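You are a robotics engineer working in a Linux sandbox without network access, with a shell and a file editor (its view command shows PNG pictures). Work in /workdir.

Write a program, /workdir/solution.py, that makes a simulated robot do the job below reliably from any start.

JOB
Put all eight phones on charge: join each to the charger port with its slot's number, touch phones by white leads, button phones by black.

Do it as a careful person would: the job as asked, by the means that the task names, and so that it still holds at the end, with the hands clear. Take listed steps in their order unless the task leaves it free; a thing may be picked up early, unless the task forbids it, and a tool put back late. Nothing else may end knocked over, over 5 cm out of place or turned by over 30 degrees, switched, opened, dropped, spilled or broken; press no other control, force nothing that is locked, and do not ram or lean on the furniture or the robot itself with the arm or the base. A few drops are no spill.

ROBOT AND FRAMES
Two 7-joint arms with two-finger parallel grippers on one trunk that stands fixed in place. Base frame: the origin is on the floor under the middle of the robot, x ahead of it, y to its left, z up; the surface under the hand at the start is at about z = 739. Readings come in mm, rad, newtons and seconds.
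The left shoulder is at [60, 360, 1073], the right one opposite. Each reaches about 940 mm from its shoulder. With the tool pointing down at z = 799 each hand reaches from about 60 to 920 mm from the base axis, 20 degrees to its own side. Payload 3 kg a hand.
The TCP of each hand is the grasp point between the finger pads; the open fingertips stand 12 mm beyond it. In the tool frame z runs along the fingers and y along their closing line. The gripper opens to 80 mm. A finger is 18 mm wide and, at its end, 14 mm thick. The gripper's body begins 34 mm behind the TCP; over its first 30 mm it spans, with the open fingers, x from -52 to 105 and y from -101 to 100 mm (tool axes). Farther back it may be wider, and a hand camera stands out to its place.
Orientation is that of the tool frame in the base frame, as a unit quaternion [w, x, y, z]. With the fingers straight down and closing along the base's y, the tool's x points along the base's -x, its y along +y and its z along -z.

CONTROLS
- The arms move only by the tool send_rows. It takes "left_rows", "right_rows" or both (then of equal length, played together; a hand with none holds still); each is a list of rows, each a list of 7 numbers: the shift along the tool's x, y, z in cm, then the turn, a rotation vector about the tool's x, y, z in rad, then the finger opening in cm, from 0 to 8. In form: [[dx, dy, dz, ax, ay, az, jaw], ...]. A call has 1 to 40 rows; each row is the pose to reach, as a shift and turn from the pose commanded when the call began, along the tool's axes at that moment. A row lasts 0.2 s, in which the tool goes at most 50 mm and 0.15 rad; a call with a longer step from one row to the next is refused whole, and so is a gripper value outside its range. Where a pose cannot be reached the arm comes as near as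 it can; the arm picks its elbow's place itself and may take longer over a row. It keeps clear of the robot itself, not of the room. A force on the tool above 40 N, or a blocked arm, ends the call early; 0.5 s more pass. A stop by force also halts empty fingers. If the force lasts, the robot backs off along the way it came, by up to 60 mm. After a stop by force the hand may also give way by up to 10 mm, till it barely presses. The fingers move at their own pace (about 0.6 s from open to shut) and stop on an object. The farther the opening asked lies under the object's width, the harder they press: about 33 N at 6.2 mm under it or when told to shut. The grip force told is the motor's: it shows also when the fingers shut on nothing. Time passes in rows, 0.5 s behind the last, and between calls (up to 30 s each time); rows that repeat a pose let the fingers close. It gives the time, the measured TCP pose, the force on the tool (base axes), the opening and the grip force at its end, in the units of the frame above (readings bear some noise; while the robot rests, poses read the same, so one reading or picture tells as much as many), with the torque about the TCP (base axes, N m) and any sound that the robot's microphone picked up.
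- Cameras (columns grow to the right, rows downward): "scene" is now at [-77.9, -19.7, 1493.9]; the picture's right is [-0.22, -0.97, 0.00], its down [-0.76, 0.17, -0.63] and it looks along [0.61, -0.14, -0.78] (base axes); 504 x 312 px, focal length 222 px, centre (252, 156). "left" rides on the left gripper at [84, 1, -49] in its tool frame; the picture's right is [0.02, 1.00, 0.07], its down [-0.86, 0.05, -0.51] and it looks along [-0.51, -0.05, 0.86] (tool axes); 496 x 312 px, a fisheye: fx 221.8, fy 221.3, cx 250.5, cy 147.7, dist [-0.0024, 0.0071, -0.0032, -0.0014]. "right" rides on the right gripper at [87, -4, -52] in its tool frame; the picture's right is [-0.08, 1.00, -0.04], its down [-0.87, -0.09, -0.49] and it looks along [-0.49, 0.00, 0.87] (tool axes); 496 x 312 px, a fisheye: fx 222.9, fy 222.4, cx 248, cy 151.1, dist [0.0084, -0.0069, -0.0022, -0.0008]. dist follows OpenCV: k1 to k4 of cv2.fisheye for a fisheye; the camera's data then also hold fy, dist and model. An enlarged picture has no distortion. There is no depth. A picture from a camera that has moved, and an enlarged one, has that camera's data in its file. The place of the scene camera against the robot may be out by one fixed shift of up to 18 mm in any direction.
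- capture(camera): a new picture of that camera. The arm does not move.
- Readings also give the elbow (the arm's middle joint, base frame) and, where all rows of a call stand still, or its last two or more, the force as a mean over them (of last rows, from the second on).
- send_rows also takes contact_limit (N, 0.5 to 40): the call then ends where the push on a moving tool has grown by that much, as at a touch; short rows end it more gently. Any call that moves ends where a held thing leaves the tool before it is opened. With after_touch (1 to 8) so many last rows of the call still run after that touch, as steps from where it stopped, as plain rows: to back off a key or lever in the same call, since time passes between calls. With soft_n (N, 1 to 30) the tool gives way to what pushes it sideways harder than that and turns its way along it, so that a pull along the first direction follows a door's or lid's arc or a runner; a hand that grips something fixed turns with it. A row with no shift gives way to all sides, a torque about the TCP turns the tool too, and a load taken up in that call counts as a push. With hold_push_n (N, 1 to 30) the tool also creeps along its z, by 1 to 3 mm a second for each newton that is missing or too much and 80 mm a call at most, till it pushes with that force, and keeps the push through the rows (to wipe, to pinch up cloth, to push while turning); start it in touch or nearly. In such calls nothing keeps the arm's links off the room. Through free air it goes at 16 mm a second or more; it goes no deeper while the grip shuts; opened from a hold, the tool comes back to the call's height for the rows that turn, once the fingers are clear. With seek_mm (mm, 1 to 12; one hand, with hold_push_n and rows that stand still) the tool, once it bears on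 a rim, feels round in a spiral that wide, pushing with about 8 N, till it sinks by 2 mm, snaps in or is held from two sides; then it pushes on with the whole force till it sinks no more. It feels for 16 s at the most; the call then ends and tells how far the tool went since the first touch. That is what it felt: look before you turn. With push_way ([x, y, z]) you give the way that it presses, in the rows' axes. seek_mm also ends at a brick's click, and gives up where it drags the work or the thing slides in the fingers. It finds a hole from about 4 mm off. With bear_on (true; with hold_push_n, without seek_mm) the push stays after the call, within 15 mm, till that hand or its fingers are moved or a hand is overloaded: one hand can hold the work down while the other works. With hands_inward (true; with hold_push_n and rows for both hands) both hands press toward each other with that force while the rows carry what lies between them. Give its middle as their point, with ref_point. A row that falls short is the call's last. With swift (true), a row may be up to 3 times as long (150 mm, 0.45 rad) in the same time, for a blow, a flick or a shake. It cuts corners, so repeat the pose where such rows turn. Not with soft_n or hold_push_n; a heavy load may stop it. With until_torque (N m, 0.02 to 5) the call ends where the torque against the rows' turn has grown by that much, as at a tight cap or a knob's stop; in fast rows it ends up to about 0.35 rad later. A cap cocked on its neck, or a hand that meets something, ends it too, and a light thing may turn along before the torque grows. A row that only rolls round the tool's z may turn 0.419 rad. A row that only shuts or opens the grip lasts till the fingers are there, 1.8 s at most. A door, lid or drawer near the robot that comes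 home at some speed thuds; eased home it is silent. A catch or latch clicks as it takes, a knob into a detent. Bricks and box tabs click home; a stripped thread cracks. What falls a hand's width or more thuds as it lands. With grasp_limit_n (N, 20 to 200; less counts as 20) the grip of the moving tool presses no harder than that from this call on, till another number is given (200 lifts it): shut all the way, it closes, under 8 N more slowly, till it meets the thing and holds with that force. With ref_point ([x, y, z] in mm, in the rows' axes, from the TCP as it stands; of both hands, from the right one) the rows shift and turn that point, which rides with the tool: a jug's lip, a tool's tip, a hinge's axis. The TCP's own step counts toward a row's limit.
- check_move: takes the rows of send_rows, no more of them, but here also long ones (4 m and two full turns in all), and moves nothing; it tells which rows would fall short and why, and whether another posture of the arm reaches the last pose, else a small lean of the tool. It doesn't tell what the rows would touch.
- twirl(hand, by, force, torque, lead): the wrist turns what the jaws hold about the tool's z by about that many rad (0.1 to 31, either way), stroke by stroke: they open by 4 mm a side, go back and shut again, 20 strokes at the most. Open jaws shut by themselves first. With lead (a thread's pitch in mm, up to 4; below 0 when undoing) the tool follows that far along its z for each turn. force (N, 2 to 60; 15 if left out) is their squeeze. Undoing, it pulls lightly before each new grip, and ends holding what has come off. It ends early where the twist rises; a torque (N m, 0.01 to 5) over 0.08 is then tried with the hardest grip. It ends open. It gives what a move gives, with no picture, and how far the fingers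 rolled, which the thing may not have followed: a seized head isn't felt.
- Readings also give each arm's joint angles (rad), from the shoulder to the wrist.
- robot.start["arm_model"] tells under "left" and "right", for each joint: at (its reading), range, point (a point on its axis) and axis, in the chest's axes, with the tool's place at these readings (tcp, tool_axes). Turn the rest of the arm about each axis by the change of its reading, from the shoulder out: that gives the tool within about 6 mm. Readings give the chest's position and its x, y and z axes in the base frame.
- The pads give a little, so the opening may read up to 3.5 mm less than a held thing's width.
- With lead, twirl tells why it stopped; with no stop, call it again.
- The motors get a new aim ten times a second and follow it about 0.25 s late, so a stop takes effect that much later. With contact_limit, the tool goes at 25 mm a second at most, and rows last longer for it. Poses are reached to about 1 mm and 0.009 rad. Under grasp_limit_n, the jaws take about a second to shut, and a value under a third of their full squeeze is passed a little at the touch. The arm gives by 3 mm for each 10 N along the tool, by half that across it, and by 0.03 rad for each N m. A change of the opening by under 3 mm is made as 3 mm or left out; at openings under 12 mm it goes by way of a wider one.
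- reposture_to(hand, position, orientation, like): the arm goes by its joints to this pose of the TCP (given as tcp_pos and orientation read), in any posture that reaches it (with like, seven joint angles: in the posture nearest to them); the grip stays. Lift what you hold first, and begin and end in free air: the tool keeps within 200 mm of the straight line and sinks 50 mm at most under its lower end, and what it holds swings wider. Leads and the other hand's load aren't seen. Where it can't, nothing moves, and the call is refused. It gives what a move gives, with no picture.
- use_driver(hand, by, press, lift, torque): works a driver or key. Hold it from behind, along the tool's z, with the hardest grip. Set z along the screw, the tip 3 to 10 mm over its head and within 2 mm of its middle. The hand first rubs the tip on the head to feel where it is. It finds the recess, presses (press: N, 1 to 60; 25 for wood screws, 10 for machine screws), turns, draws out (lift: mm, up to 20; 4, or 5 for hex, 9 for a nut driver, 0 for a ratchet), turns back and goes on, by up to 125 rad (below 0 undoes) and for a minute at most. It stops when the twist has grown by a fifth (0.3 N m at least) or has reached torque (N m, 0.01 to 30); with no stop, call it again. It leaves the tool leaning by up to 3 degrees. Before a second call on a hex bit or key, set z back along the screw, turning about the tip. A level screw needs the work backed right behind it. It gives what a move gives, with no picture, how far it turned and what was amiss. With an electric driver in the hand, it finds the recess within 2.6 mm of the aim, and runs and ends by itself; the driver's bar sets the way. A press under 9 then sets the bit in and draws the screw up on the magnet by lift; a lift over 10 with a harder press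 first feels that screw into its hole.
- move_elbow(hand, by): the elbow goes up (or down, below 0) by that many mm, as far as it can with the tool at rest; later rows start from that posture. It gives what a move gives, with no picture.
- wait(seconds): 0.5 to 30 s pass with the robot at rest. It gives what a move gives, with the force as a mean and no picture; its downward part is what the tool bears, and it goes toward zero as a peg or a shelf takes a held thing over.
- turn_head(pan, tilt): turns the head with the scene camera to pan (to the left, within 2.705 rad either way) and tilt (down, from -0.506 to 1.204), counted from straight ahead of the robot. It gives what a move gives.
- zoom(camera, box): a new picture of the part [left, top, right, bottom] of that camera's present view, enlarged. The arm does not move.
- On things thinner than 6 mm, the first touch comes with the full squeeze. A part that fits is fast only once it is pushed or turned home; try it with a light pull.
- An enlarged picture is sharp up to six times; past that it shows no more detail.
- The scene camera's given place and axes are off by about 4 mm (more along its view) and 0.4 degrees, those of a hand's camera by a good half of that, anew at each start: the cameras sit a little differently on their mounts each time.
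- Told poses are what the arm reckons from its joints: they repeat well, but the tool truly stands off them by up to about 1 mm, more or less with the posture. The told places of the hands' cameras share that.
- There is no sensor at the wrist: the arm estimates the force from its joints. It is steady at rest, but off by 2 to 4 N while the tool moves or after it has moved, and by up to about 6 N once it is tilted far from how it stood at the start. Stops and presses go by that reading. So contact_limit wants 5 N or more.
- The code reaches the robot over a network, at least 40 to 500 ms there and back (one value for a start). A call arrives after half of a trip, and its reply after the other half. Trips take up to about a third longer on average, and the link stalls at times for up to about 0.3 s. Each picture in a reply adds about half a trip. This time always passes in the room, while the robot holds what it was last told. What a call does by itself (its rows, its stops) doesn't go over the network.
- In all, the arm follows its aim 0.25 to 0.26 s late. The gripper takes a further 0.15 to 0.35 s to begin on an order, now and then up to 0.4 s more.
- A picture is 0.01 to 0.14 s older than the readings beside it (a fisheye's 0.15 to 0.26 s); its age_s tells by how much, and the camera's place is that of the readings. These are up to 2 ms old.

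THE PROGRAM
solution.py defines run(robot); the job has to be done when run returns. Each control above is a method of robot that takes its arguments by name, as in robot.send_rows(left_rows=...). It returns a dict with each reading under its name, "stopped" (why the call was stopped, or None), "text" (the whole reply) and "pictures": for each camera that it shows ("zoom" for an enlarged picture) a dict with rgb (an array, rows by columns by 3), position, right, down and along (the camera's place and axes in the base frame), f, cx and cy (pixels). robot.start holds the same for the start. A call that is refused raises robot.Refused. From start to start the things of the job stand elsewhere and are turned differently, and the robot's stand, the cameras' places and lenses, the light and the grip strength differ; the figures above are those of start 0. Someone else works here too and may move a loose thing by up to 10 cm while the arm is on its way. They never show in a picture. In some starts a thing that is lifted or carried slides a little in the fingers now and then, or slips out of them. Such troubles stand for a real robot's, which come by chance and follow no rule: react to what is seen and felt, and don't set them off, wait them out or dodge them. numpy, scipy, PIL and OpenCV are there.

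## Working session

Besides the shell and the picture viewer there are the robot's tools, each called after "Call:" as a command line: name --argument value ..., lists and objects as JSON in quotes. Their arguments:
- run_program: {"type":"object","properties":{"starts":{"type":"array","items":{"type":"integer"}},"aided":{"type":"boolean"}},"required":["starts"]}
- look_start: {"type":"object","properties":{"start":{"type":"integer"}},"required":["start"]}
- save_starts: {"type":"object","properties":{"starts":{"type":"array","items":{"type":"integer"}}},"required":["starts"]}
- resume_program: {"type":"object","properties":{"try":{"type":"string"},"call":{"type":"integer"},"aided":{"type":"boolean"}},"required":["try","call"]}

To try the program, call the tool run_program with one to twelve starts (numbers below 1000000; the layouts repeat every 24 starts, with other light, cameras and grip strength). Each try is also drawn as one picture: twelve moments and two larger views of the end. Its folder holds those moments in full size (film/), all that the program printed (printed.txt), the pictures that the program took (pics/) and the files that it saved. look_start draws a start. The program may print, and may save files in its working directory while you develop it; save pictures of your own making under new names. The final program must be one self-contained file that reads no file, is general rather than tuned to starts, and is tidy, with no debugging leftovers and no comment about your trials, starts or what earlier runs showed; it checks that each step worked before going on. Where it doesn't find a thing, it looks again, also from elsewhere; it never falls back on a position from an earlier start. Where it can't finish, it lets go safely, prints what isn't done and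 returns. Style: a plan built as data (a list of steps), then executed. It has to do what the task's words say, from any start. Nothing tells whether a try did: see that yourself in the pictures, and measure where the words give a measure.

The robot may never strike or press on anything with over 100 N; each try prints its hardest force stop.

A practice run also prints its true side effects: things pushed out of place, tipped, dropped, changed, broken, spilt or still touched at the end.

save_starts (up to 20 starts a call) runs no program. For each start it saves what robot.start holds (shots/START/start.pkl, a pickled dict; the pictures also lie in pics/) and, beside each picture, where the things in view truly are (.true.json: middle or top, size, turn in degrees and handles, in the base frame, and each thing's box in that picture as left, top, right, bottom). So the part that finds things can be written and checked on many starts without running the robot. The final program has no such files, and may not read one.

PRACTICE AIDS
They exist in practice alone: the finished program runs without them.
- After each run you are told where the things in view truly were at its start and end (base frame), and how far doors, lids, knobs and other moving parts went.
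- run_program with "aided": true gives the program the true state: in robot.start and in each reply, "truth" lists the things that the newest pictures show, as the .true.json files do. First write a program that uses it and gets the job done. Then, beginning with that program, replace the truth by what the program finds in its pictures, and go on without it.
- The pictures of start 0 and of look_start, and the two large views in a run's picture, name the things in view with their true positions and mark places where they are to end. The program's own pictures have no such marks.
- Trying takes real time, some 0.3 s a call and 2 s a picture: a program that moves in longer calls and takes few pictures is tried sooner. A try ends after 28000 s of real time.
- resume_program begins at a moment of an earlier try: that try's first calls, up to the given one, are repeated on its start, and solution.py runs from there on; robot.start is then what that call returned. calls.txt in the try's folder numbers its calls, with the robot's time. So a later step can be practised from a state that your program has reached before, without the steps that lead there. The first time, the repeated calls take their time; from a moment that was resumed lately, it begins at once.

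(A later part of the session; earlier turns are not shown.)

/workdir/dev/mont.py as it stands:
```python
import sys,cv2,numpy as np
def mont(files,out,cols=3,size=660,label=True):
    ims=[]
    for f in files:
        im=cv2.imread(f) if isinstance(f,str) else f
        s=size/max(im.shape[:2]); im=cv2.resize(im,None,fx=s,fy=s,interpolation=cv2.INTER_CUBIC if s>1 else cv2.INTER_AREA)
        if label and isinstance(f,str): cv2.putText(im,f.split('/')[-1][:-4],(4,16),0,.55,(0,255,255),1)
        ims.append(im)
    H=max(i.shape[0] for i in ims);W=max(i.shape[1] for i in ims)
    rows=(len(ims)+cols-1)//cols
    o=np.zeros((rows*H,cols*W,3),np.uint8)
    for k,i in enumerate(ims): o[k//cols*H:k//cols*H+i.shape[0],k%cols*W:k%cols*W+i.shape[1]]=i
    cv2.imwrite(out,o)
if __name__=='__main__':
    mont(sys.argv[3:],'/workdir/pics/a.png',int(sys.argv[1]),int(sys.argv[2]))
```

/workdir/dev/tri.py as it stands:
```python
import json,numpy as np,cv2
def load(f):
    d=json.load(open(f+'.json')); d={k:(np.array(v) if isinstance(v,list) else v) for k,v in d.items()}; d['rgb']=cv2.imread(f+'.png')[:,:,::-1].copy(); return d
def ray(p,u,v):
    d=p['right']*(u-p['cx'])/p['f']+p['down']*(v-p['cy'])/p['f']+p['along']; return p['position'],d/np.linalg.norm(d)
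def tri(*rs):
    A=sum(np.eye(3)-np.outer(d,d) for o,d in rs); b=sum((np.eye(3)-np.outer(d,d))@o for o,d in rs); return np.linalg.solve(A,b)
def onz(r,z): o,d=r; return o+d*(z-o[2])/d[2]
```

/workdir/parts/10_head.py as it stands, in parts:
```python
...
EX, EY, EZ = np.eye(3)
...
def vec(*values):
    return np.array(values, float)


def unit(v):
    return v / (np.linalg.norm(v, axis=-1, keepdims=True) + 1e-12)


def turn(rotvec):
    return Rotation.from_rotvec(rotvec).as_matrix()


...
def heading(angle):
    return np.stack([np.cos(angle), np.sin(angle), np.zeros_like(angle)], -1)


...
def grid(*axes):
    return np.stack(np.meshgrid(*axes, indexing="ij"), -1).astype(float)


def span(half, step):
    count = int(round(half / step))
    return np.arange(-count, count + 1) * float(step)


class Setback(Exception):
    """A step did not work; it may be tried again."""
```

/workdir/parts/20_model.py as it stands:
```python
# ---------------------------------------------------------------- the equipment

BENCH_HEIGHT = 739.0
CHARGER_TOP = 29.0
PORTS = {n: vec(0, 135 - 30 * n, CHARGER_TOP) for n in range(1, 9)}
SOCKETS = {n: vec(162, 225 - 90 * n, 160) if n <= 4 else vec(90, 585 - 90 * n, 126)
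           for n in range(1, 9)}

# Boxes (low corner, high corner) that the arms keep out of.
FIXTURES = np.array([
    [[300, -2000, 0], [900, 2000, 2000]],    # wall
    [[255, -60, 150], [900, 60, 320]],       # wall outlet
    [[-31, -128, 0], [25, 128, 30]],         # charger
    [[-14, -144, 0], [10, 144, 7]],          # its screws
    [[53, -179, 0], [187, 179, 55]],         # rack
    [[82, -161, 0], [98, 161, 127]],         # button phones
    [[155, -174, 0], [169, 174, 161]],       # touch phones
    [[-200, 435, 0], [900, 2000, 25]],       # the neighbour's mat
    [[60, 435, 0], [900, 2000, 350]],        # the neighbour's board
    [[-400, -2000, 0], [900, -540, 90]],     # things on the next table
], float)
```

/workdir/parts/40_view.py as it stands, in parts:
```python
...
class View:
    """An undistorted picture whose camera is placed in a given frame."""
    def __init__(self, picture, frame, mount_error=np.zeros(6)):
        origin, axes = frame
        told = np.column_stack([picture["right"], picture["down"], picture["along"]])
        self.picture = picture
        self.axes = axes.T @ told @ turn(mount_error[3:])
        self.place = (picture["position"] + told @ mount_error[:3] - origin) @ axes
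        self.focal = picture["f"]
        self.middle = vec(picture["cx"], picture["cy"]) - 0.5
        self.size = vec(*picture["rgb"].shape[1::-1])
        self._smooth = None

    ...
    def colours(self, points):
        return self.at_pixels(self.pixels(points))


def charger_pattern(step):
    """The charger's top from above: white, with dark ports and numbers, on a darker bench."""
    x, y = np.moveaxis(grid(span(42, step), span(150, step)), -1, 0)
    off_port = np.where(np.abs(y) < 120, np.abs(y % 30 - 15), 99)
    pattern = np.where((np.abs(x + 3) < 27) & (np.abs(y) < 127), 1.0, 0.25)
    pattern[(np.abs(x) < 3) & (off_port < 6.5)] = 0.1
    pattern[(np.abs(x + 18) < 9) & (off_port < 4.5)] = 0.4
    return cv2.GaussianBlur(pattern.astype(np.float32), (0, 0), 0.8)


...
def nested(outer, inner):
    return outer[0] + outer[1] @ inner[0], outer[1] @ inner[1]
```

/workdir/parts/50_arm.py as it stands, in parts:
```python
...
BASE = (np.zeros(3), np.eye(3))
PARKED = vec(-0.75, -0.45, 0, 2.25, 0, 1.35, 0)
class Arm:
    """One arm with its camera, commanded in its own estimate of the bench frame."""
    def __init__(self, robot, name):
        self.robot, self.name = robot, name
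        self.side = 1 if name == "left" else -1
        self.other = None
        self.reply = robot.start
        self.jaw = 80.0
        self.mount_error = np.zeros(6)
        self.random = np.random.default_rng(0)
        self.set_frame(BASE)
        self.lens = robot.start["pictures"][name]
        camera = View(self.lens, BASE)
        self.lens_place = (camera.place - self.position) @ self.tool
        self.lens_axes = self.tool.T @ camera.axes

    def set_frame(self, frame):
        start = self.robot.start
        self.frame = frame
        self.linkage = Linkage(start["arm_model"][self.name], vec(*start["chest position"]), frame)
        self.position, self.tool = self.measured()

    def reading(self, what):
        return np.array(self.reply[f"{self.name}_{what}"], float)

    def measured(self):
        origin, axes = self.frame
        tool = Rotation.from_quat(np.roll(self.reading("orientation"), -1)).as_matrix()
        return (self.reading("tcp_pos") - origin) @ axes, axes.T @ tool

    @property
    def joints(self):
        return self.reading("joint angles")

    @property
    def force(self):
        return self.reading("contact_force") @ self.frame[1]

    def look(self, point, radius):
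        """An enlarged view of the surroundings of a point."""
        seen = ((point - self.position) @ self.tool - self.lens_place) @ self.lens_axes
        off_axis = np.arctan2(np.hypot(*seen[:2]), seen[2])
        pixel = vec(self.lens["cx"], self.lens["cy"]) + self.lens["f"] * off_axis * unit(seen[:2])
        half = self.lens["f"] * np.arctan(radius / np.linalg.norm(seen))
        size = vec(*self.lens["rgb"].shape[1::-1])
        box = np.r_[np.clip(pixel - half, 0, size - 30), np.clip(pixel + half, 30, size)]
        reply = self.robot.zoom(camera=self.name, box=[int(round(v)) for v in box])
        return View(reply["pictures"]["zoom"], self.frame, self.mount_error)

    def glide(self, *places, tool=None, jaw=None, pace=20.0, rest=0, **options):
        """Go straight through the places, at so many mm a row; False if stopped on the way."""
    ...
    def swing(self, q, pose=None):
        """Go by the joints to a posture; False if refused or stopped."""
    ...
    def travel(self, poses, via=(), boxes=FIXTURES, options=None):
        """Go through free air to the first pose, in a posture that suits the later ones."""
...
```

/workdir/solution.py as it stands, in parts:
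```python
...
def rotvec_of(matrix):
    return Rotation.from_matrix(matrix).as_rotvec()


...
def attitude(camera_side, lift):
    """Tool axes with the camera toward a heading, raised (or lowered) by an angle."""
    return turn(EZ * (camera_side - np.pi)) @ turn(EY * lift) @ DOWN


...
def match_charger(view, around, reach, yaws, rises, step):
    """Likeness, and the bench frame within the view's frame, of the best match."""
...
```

View /workdir/pics/a.png

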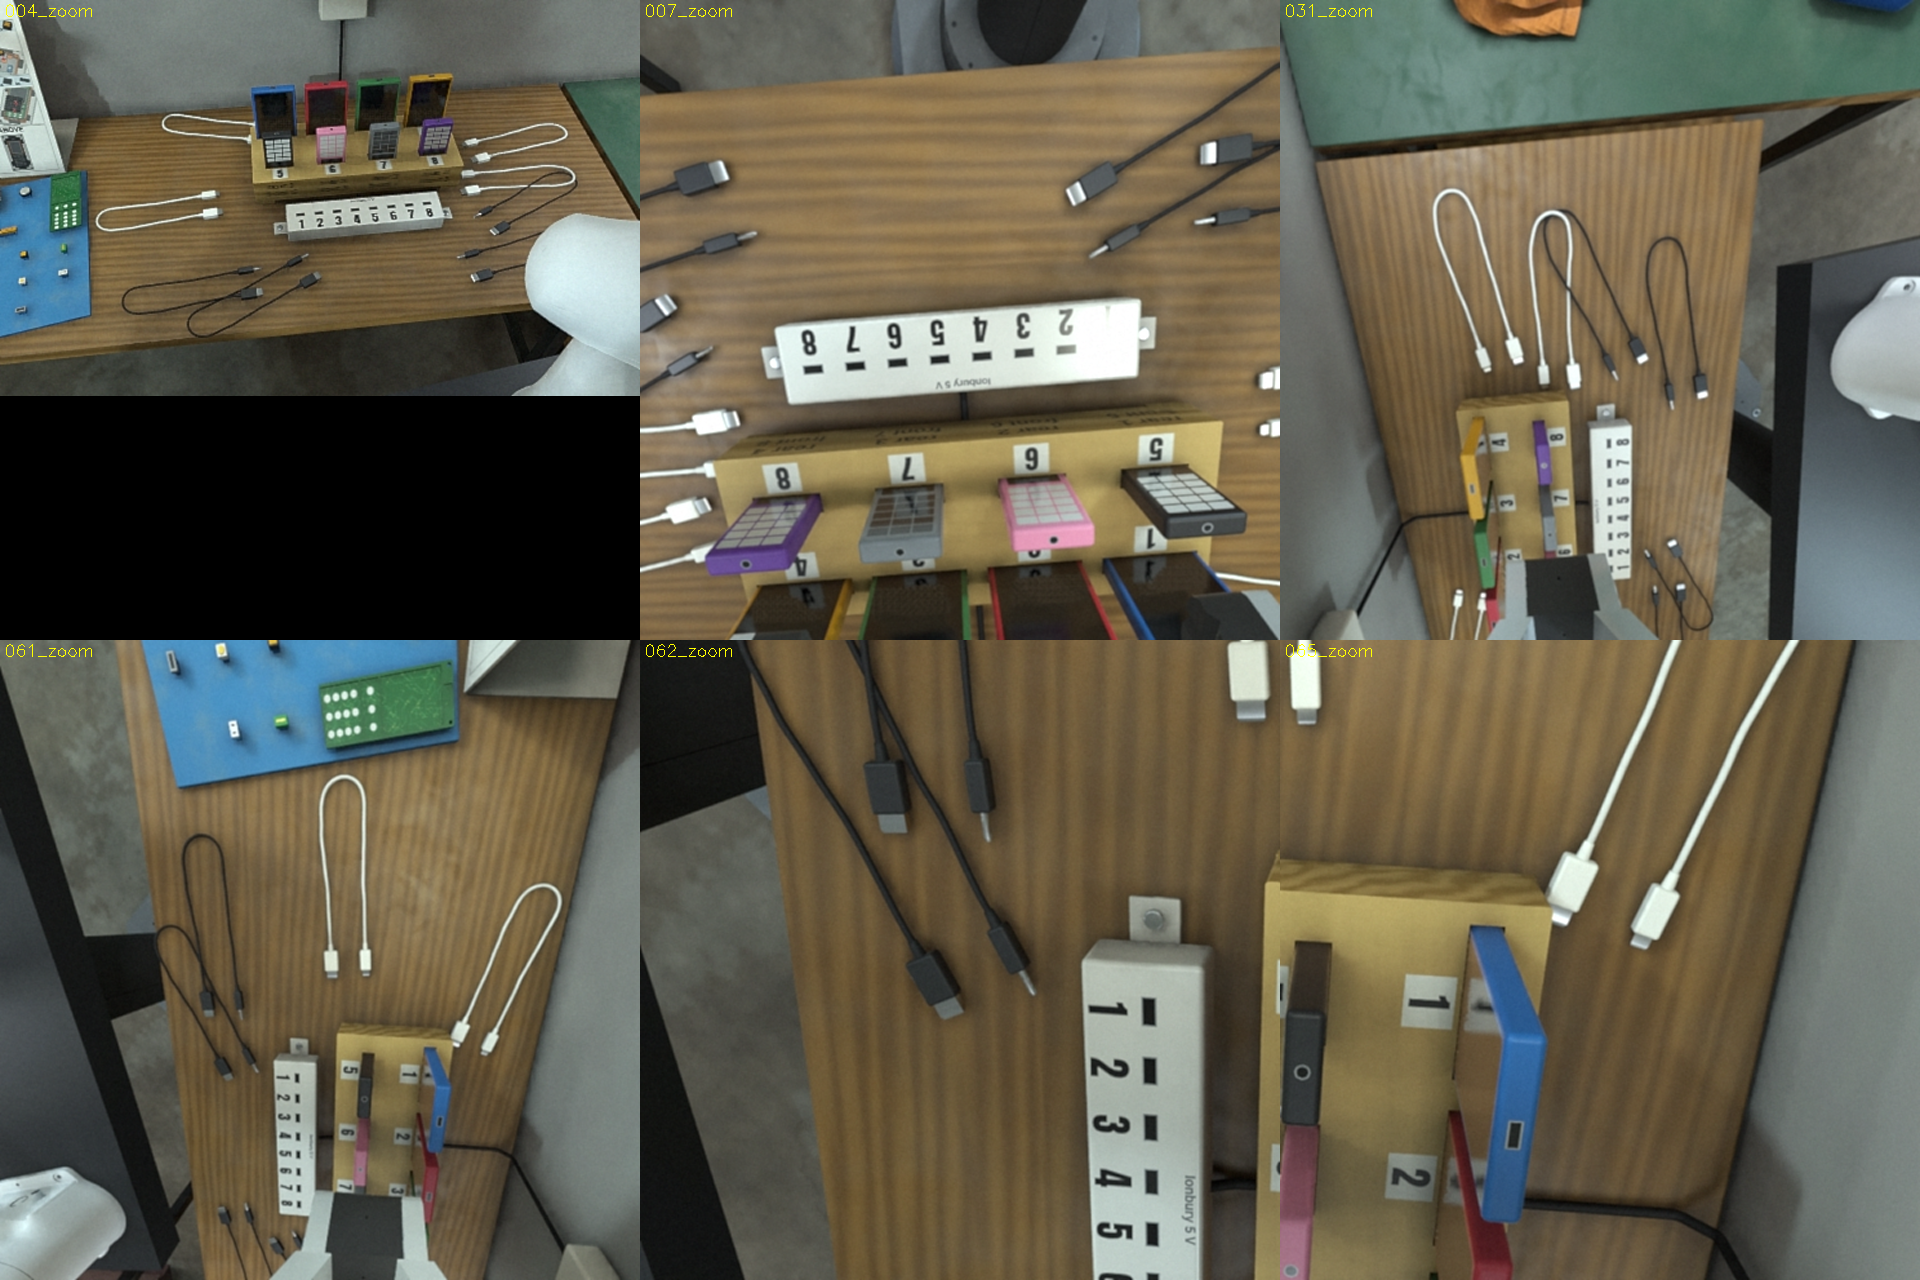

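```bash
cd /workdir && cat > dev/lib.py <<'EOF'
import glob,sys,json,os,time,pickle
for _f in sorted(glob.glob('/workdir/parts/*.py')): exec(compile(open(_f).read(),_f,'exec'))
sys.path.insert(0,'/workdir/dev')
from tri import load
from mont import mont
np.set_printoptions(precision=2,suppress=True,linewidth=170)
def save(img,name='a'): cv2.imwrite(f'/workdir/pics/{name}.png',np.clip(img,0,255).astype(np.uint8)[:,:,::-1])
def tile(ims,cols):
    H=max(i.shape[0] for i in ims);W=max(i.shape[1] for i in ims);rows=-(-len(ims)//cols)
    o=np.zeros((rows*(H+2),cols*(W+2),3),np.float32)
    for k,i in enumerate(ims): o[k//cols*(H+2):k//cols*(H+2)+i.shape[0],k%cols*(W+2):k%cols*(W+2)+i.shape[1]]=i
    return o
EOF
cat > /tmp/t.py <<'EOF'
exec(open('/workdir/dev/lib.py').read())
fr=(vec(459.6,-216.4,744),turn(EZ*-0.11))
ims=[]
for ids in [(10,11,12),(14,15,17),(19,21,22),(24,25,26),(45,46,47)]:
    vs=[View(load(f'runs/011_start0/pics/{i:03d}_zoom'),fr) for i in ids]
    g=grid(span(11,.16),span(11,.16),[0])[::-1,::-1,0]
    for v,p in [(vs[0],PORTS[2]),(vs[0],PORTS[7])]+[(vs[1 if SOCKETS[n][1]>0 else 2],SOCKETS[n]) for n in range(1,9)]:
        ims.append(v.colours(p+g))
save(tile(ims,10))
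EOF
python3 /tmp/t.py
```

```text
(no output)
```

View /workdir/pics/a.png

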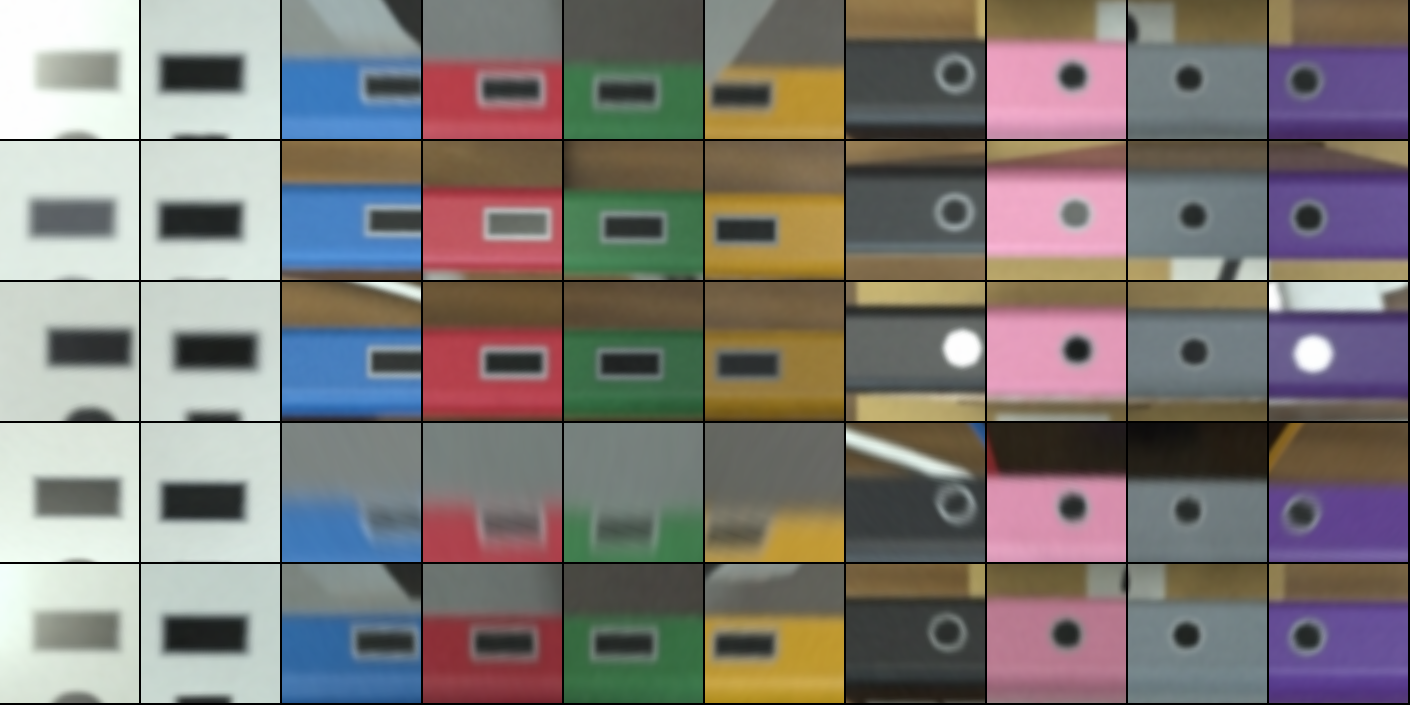

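```bash
cd /workdir && python3 - <<'EOF'
s=open('parts/40_view.py').read()
old=s[s.index("        self._smooth = None"):s.index("def charger_pattern")]
new='''        self.blurred = {}

    def pixels(self, points):
        seen = (points - self.place) @ self.axes
        return self.middle + self.focal * seen[..., :2] / np.maximum(seen[..., 2:], 1)

    def shows(self, points, border=1):
        pixels = self.pixels(points)
        return ((pixels >= border) & (pixels <= self.size - 1 - border)).all(-1)

    def scale(self, point):
        """Pixels to a mm at a point."""
        return self.focal / np.linalg.norm(point - self.place)

    def at_pixels(self, pixels, blur):
        if blur not in self.blurred:
            self.blurred[blur] = cv2.GaussianBlur(self.picture["rgb"].astype(np.float32), (0, 0), blur)
        flat = pixels.reshape(-1, 2).astype(np.float32)
        padded = np.resize(flat, (-(-len(flat) // 1024), 1024, 2))
        colours = cv2.remap(self.blurred[blur], padded, None, cv2.INTER_LINEAR,
                            borderMode=cv2.BORDER_REPLICATE)
        return colours.reshape(-1, 3)[:len(flat)].reshape(*pixels.shape[:-1], 3)

    def colours(self, points):
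        return self.at_pixels(self.pixels(points), 0.7)

    def edge_fit(self, edges, blur):
        """From 0 to 1: how plainly the colour changes across each edge (..., 2, 3)."""
        blur = 1.5 ** round(np.log(np.clip(blur, 1, 12)) / np.log(1.5))
        ends = self.pixels(edges)
        run = ends[..., 1:, :] - ends[..., :1, :]
        across = unit(run[..., ::-1] * (1, -1)) * blur
        along = ends[..., :1, :] + run * vec(0.125, 0.375, 0.625, 0.875)[:, None]
        sides = [np.sqrt(self.at_pixels(along + way * across, blur)) for way in (-1, 1)]
        step = np.linalg.norm((sides[0] - sides[1]).mean(-2), axis=-1)
        return step / (step + 1.5)


def fit_outline(views, outline, limits, reach, worth=None):
    """The values within their limits whose outline lies best on the views' edges, and how well.

    outline maps values (n, k) to edges (n, m, 2, 3); reach tells how many mm it may be off.
    """
    random = np.random.default_rng(0)
    tries = random.uniform(-1, 1, (1500, len(limits)))
    centre = outline(tries[:1] * 0).mean((0, 1, 2))
    for width in np.geomspace(max(reach / 12, 0.3), 0.02, 14):
        edges = outline(tries * limits)
        fits = [view.edge_fit(edges, width * view.scale(centre)) for view in views]
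        scores = np.average(np.mean(fits, 0), axis=-1, weights=worth)
        order = np.argsort(-scores)
        best = tries[order[:20]]
        base, one, another = best[random.integers(20, size=(3, 250))]
        jitter = random.normal(0, width / reach, base.shape)
        tries = np.vstack([best, np.clip(base + 0.5 * (one - another) + jitter, -1, 1)])
    return best[0] * limits, scores[order[0]]


'''
s=s.replace(old,new)
open('parts/40_view.py','w').write(s)
s=open('parts/10_head.py').read()
s=s.replace('''class Setback''','''def ring(corners):
    return np.stack([corners, np.roll(corners, -1, 0)], 1)


def oblong(depth, width):
    corners = [(1, 1), (1, 0), (1, -1), (0, -1), (-1, -1), (-1, 0), (-1, 1), (0, 1)]
    return ring(np.array([(x * depth / 2, y * width / 2, 0) for x, y in corners]))


def circle(diameter):
    return ring(heading(np.arange(12) * np.pi / 6) * diameter / 2)


class Setback''')
open('parts/10_head.py','w').write(s)
s=open('parts/20_model.py').read()
s=s.replace('''SOCKETS = {n: vec(162, 225 - 90 * n, 160) if n <= 4 else vec(90, 585 - 90 * n, 126)
           for n in range(1, 9)}
''','''SOCKETS = {n: vec(160, 215 - 86 * n, 160) if n <= 4 else vec(90, 559 - 86 * n, 126)
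           for n in range(1, 9)}
PORT_RIM = oblong(5.6, 13.2)
SLOT_RIM = np.vstack([oblong(3.4, 9.0), oblong(5.2, 10.8)])
ROUND_RIM = np.vstack([circle(4.4), circle(6.2)])
''')
open('parts/20_model.py','w').write(s)
EOF
cat > /tmp/t.py <<'EOF'
exec(open('/workdir/dev/lib.py').read())
def find(v,p,rim,reach):
    sh,sc=fit_outline([v],lambda s:p+rim+np.c_[s,0*s[:,0]][:,None,None],vec(reach,reach),reach)
    return p+vec(*sh,0),sc
for sets in ([(10,11,12),(14,15,17),(19,21,22),(24,25,26)],[(45,46,47),(50,51,52),(54,55,56)]):
    fr=(vec(459.6,-216.4,744),turn(EZ*-0.11))
    marks=[(PORTS[n],PORT_RIM) for n in range(1,9)]+[(SOCKETS[n],SLOT_RIM if n<=4 else ROUND_RIM) for n in range(1,9)]
    obs=[];t=time.time()
    for ids in sets:
        for i in ids:
            pic=load(f'runs/011_start0/pics/{i:03d}_zoom'); v=View(pic,fr)
            row=[]
            for k,(p,rim) in enumerate(marks):
                if v.shows(p,25) and unit(v.place-p)[2]>.55:
                    q,sc=find(v,p,rim,6); obs.append((pic,k,v.pixels(q),v.scale(q),sc)); row.append(f'{k}:{sc:.2f}')
            print(i,*row)
    print(time.time()-t,len(obs))
    def res(x):
        f=nested(fr,(x[:3],turn(x[3:6])));P=np.array([m[0] for m in marks]);P[8:]+=x[12:].reshape(8,3)
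        r=[(View(pic,f,x[6:12]).pixels(P[k])-px)/s for pic,k,px,s,sc in obs]
        return np.r_[np.ravel(r),x[6:9]/2.5*.3,x[9:12]/.004*.3,x[3:5]*300]
    o=least_squares(res,np.zeros(36),loss='soft_l1',f_scale=.3,x_scale=np.r_[[1]*3,[.003]*3,[1]*3,[.003]*3,[1]*24])
    x=o.x; print('frame',x[:3],np.degrees(x[3:6]),'mount',x[6:9],np.degrees(x[9:12]));print(np.array([m[0] for m in marks[8:]])+x[12:].reshape(8,3))
    r=np.linalg.norm(o.fun[:-8].reshape(-1,2),axis=1);print(r)
EOF
python3 /tmp/t.py
```

```text
10 0:0.02 1:0.64 2:0.79 3:0.81 4:0.82 5:0.82 6:0.82 7:0.81 13:0.70
11 8:0.62 9:0.65 12:0.68 13:0.69
12 10:0.58 11:0.65 14:0.52 15:0.56
14 0:0.75 1:0.75 2:0.76 3:0.76 4:0.77 5:0.81 6:0.82 7:0.83 13:0.58 14:0.50
15 8:0.65 9:0.65 12:0.67 13:0.57
17 3:0.76 4:0.78 5:0.81 6:0.83 7:0.83 10:0.63 11:0.64 14:0.51 15:0.59
19 0:0.76 1:0.80 2:0.82 3:0.81 4:0.82 5:0.82 6:0.82 7:0.82 13:0.69 14:0.52
21 8:0.66 9:0.69 12:0.66 13:0.70
22 7:0.82 10:0.63 11:0.61 14:0.50 15:0.68
24 1:0.74 2:0.79 3:0.80 4:0.81 5:0.81 6:0.81 7:0.80 14:0.57
25
26 14:0.54
2.0966074466705322 68
frame [-2.5  -1.18 -3.58] [ 0.02 -0.   -0.08] mount [-0.5  -0.02 -1.65] [ 0.33 -0.06 -0.18]
[[ 163.72  132.12  159.8 ]
 [ 163.78   44.04  159.8 ]
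 [ 163.76  -44.12  159.88]
 [ 163.78 -132.1   160.08]
 [  91.72  131.94  126.08]
 [  91.78   43.93  126.12]
 [  91.54  -44.    126.97]
 [  91.89 -131.91  126.39]]
[8.97 0.28 0.43 0.43 0.46 0.42 0.39 0.39 0.53 0.42 0.29 0.32 0.22 0.26 0.16 0.41 0.22 0.23 0.19 0.14 0.18 0.28 0.13 0.13 0.27 0.23 0.69 0.23 0.16 0.2  0.16 0.34 0.29
 0.08 0.25 0.1  0.15 0.13 0.63 0.2  0.5  0.38 0.34 0.32 0.26 0.24 0.33 0.27 0.24 0.26 0.26 0.19 0.22 0.16 0.04 0.15 0.17 0.22 0.29 0.13 0.1  0.09 0.05 0.08 0.1  0.38
 8.39 0.25]
45 0:0.33 1:0.67 2:0.79 3:0.82 4:0.83 5:0.83 6:0.83 7:0.81 13:0.69 14:0.55
46 8:0.61 9:0.62 12:0.66 13:0.67
47 10:0.59 11:0.67 14:0.55 15:0.60
50 0:0.77 1:0.80 2:0.79 3:0.78 4:0.80 5:0.82 6:0.83 7:0.83 13:0.57 14:0.54
51 8:0.63 9:0.63 12:0.63 13:0.53
52 10:0.62 11:0.65 14:0.55 15:0.61
54 1:0.70 2:0.77 3:0.80 4:0.81 5:0.81 6:0.81 13:0.68 14:0.56
55 13:0.66
56 14:0.54
1.5175096988677979 46
frame [-2.39 -1.48 -4.36] [-0.03 -0.    0.03] mount [-1.85 -0.97  0.29] [ 0.42  0.2  -0.17]
[[ 164.56  132.83  159.07]
 [ 164.48   44.36  159.14]
 [ 164.51  -44.1   159.09]
 [ 164.41 -132.47  159.3 ]
 [  92.14  132.39  125.67]
 [  92.05   44.05  125.95]
 [  91.8   -44.05  126.33]
 [  92.03 -132.11  126.06]]
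[0.28 0.22 0.15 0.15 0.25 0.06 0.12 0.08 0.21 0.41 0.05 0.01 0.08 0.19 0.02 0.07 0.34 0.11 0.27 0.26 0.12 0.14 0.11 0.13 0.15 0.16 0.15 0.48 0.05 0.01 0.09 0.08 0.02
 0.07 0.43 0.11 0.1  0.17 0.22 0.11 0.13 0.15 0.09 0.25 0.22 0.51]
```

```bash
cd /workdir && python3 - <<'EOF'
s=open('parts/20_model.py').read()
s=s.replace("vec(160, 215 - 86 * n, 160) if n <= 4 else vec(90, 559 - 86 * n, 126)","vec(164, 220 - 88 * n, 161) if n <= 4 else vec(92, 572 - 88 * n, 127)").replace("CHARGER_TOP = 29.0","CHARGER_TOP = 30.0")
s=s.replace('''ROUND_RIM = np.vstack([circle(4.4), circle(6.2)])
''','''ROUND_RIM = np.vstack([circle(4.4), circle(6.2)])
LANDMARKS = ([(place, PORT_RIM) for place in PORTS.values()]
             + [(place, SLOT_RIM if n <= 4 else ROUND_RIM) for n, place in SOCKETS.items()])
''')
open('parts/20_model.py','w').write(s)
EOF
cat > parts/60_station.py <<'EOF'
# ---------------------------------------------------------------- finding the station

def find_station(robot, arms):
    """Find the charger with the head's camera, turning the head if need be."""
    pan, tilt = robot.start["head pan, tilt"]
    size = vec(*robot.start["pictures"]["scene"]["rgb"].shape[1::-1])
    box = np.r_[size // 4, 3 * size // 4].astype(int).tolist()
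    for aside, lower in ((0, 0), (0.4, 0), (-0.4, 0), (0, 0.25), (0, -0.25), (0.8, 0), (-0.8, 0)):
        if aside or lower:
            robot.turn_head(pan=pan + aside, tilt=min(tilt + lower, 1.2))
        view = View(robot.zoom(camera="scene", box=box)["pictures"]["zoom"], BASE)
        likeness, frame = match_charger(view, vec(500, -50, BENCH_HEIGHT), (220, 450),
                                        np.radians(span(24, 3)), [0], 3)
        if likeness > 0.65:
            for arm in arms:
                arm.set_frame(frame)
            return
    raise Setback("the charger is nowhere to be seen")


def find_rim(views, place, rim, reach, rise=0.0):
    """Where the mouth of a port or socket shows near its place, and how plainly."""
    shift, score = fit_outline(views, lambda shifts: place + rim + shifts[:, None, None],
                               vec(reach, reach, rise), reach)
    return place + shift, score


def calibrate(arm):
    """Fit the bench frame and the seat of the hand's camera to the ports and sockets."""
    stands = [(vec(20, 0, 290), attitude(np.pi, 0.2)), (vec(60, 0, 260), attitude(np.pi, 0)),
              (vec(110, 0, 270), attitude(arm.side * 1.9, 0.3)),
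              (vec(110, 0, 270), attitude(-arm.side * 1.9, 0.3)),
              (vec(30, 0, 250), attitude(np.pi, -0.6))]
    placed_roughly, sightings = False, []
    for stand in stands:
        try:
            arm.travel([stand])
        except Setback:
            continue
        if not placed_roughly:
            likeness, frame = match_charger(arm.look(CHARGER_TOP * EZ, 190), 0 * EZ, (50, 50),
                                            np.radians(span(4, 0.5)), span(21, 3), 2)
            placed_roughly = likeness > 0.65
            if placed_roughly:
                arm.set_frame(nested(arm.frame, frame))
            continue
        for middle, radius in ((CHARGER_TOP * EZ, 130), (vec(128, 88, 144), 85), (vec(128, -88, 144), 85)):
            if unit(arm.camera_place - middle)[2] < 0.55:
                continue
            view = arm.look(middle, radius)
            for index, (place, rim) in enumerate(LANDMARKS):
                if view.shows(place, 25) and unit(view.place - place)[2] > 0.55:
                    found, score = find_rim([view], place, rim, 8)
                    if score > 0.4:
                        sightings.append((view.picture, index, view.pixels(found), view.scale(found)))
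    if len(sightings) < 20:
        raise Setback(f"the {arm.name} hand sees too little of the station")

    def misfit(values):
        frame = nested(arm.frame, (values[:3], turn(EZ * values[3] / 300)))
        mount_error = values[4:10] / (1, 1, 1, 300, 300, 300)
        places = np.array([place for place, _ in LANDMARKS])
        places[8:] += values[10:].reshape(8, 3)
        misses = [(View(picture, frame, mount_error).pixels(places[index]) - pixel) / scale
                  for picture, index, pixel, scale in sightings]
        doubts = values[4:] * np.r_[[0.12] * 3, [0.25] * 3, [0.3] * 24]
        return np.r_[np.ravel(misses), doubts], frame, mount_error, places

    best = least_squares(lambda values: misfit(values)[0], np.zeros(34), loss="soft_l1", f_scale=0.3)
    misses, frame, mount_error, places = misfit(best.x)
    if np.median(np.abs(misses)) > 0.6:
        raise Setback(f"the {arm.name} hand's pictures of the station do not agree")
    arm.mount_error, arm.sockets = mount_error, dict(zip(SOCKETS, places[8:]))
    arm.set_frame(frame)
    note("calibrated", arm.name, len(sightings), np.median(np.abs(misses)), (np.abs(misses) > 1.5).sum(), best.x[:10], np.abs(best.x[10:]).reshape(8, 3).max(0), frame[0], rotvec_of(frame[1])[2])  # dev


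EOF
python3 - <<'EOF'
s=open('/workdir/parts/50_arm.py').read()
s=s.replace('''    def look(self''','''    @property
    def camera_place(self):
        return self.position + self.tool @ self.lens_place

    def look(self''')
s=s.replace('''        self.mount_error = np.zeros(6)
''','''        self.mount_error = np.zeros(6)
        self.sockets = dict(SOCKETS)
''')
open('/workdir/parts/50_arm.py','w').write(s)
EOF
cat > parts/15_dev.py <<'EOF'
import pickle, time  # dev
np.set_printoptions(precision=2, suppress=True, linewidth=200)  # dev
LOG = []  # dev
CALLS = [0, 0.0]  # dev
def note(*a):  # dev
    LOG.append(f"[{CALLS[0]} {CALLS[1]:.0f}s] " + " ".join(f"{x:.2f}" if isinstance(x, (float, np.floating)) else str(x) for x in a))  # dev
    if CALLS[0]: open("log.txt", "w").write("\n".join(LOG) + "\n")  # dev
    else: print(LOG[-1])  # dev
def keep(name, thing):  # dev
    if CALLS[0]: pickle.dump(thing, open(f"{name}.pkl", "wb"))  # dev
class Counting:  # dev
    def __init__(self, robot): self._r = robot  # dev
    def __getattr__(self, n):  # dev
        v = getattr(self._r, n)  # dev
        if n in ("start", "Refused"): return v  # dev
        def f(**k):  # dev
            CALLS[0] += 1  # dev
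            try: r = v(**k)  # dev
            except self._r.Refused as e: note("REFUSED", n, str(e)[:150]); raise  # dev
            CALLS[1] = r.get("clock", CALLS[1])  # dev
            for p in (r.get("pictures") or {}).values(): p["call"] = CALLS[0]  # dev
            if r.get("stopped") and "contact_limit" not in k: note("STOPPED", n, r["stopped"])  # dev
            return r  # dev
        return f  # dev
EOF
cat > dev/t_collect.py <<'EOF'
def run(robot):
    robot=Counting(robot)
    L,R=Arm(robot,'left'),Arm(robot,'right'); L.other,R.other=R,L
    for a in (L,R): note('park',a.swing(PARKED))
    find_station(robot,(L,R))
    out={}
    for a in (R,L):
        calibrate(a)
        a.travel([(vec(100,a.side*230,390),attitude(a.side*np.pi/2,.17))])
        a.glide(jaw=0)
        vs=[a.look(vec(50,a.side*200,0),340)]+[a.look(vec(x,a.side*y,0),165) for x,y in [(-75,90),(-75,340),(180,340),(200,120)]]
        out[a.name]=(a.frame,a.mount_error,[v.picture['call'] for v in vs])
        a.glide(jaw=80)
        a.swing(PARKED)
    keep('frames',out)
EOF
cat parts/*.py dev/t_collect.py > solution.py; python3 -c "
import pickle;d=pickle.load(open('shots/0/start.pkl','rb'));print(d.keys())"; head -12 runs/011_start0/calls.txt | cut -c1-150
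```

```text
dict_keys(['stopped', 'text', 'clock', 'left_tcp_pos', 'left_orientation', 'left_contact_force', 'left_ft_torque', 'left_grip_width', 'left_finger_force', 'left_joint angles', 'left_elbow', 'right_tcp_pos', 'right_orientation', 'right_contact_force', 'right_ft_torque', 'right_grip_width', 'right_finger_force', 'right_joint angles', 'right_elbow', 'chest position', 'chest axes', 'head pan, tilt', 'pictures', 'arm_model'])
1 3.4 s reposture_to
2 5.5 s reposture_to
3 5.8 s zoom
4 8.1 s reposture_to
5 9.6 s reposture_to
6 9.9 s zoom
7 11.7 s reposture_to
8 12.0 s zoom
9 12.5 s zoom
10 13.0 s zoom
11 16.0 s reposture_to
12 16.3 s zoom
```

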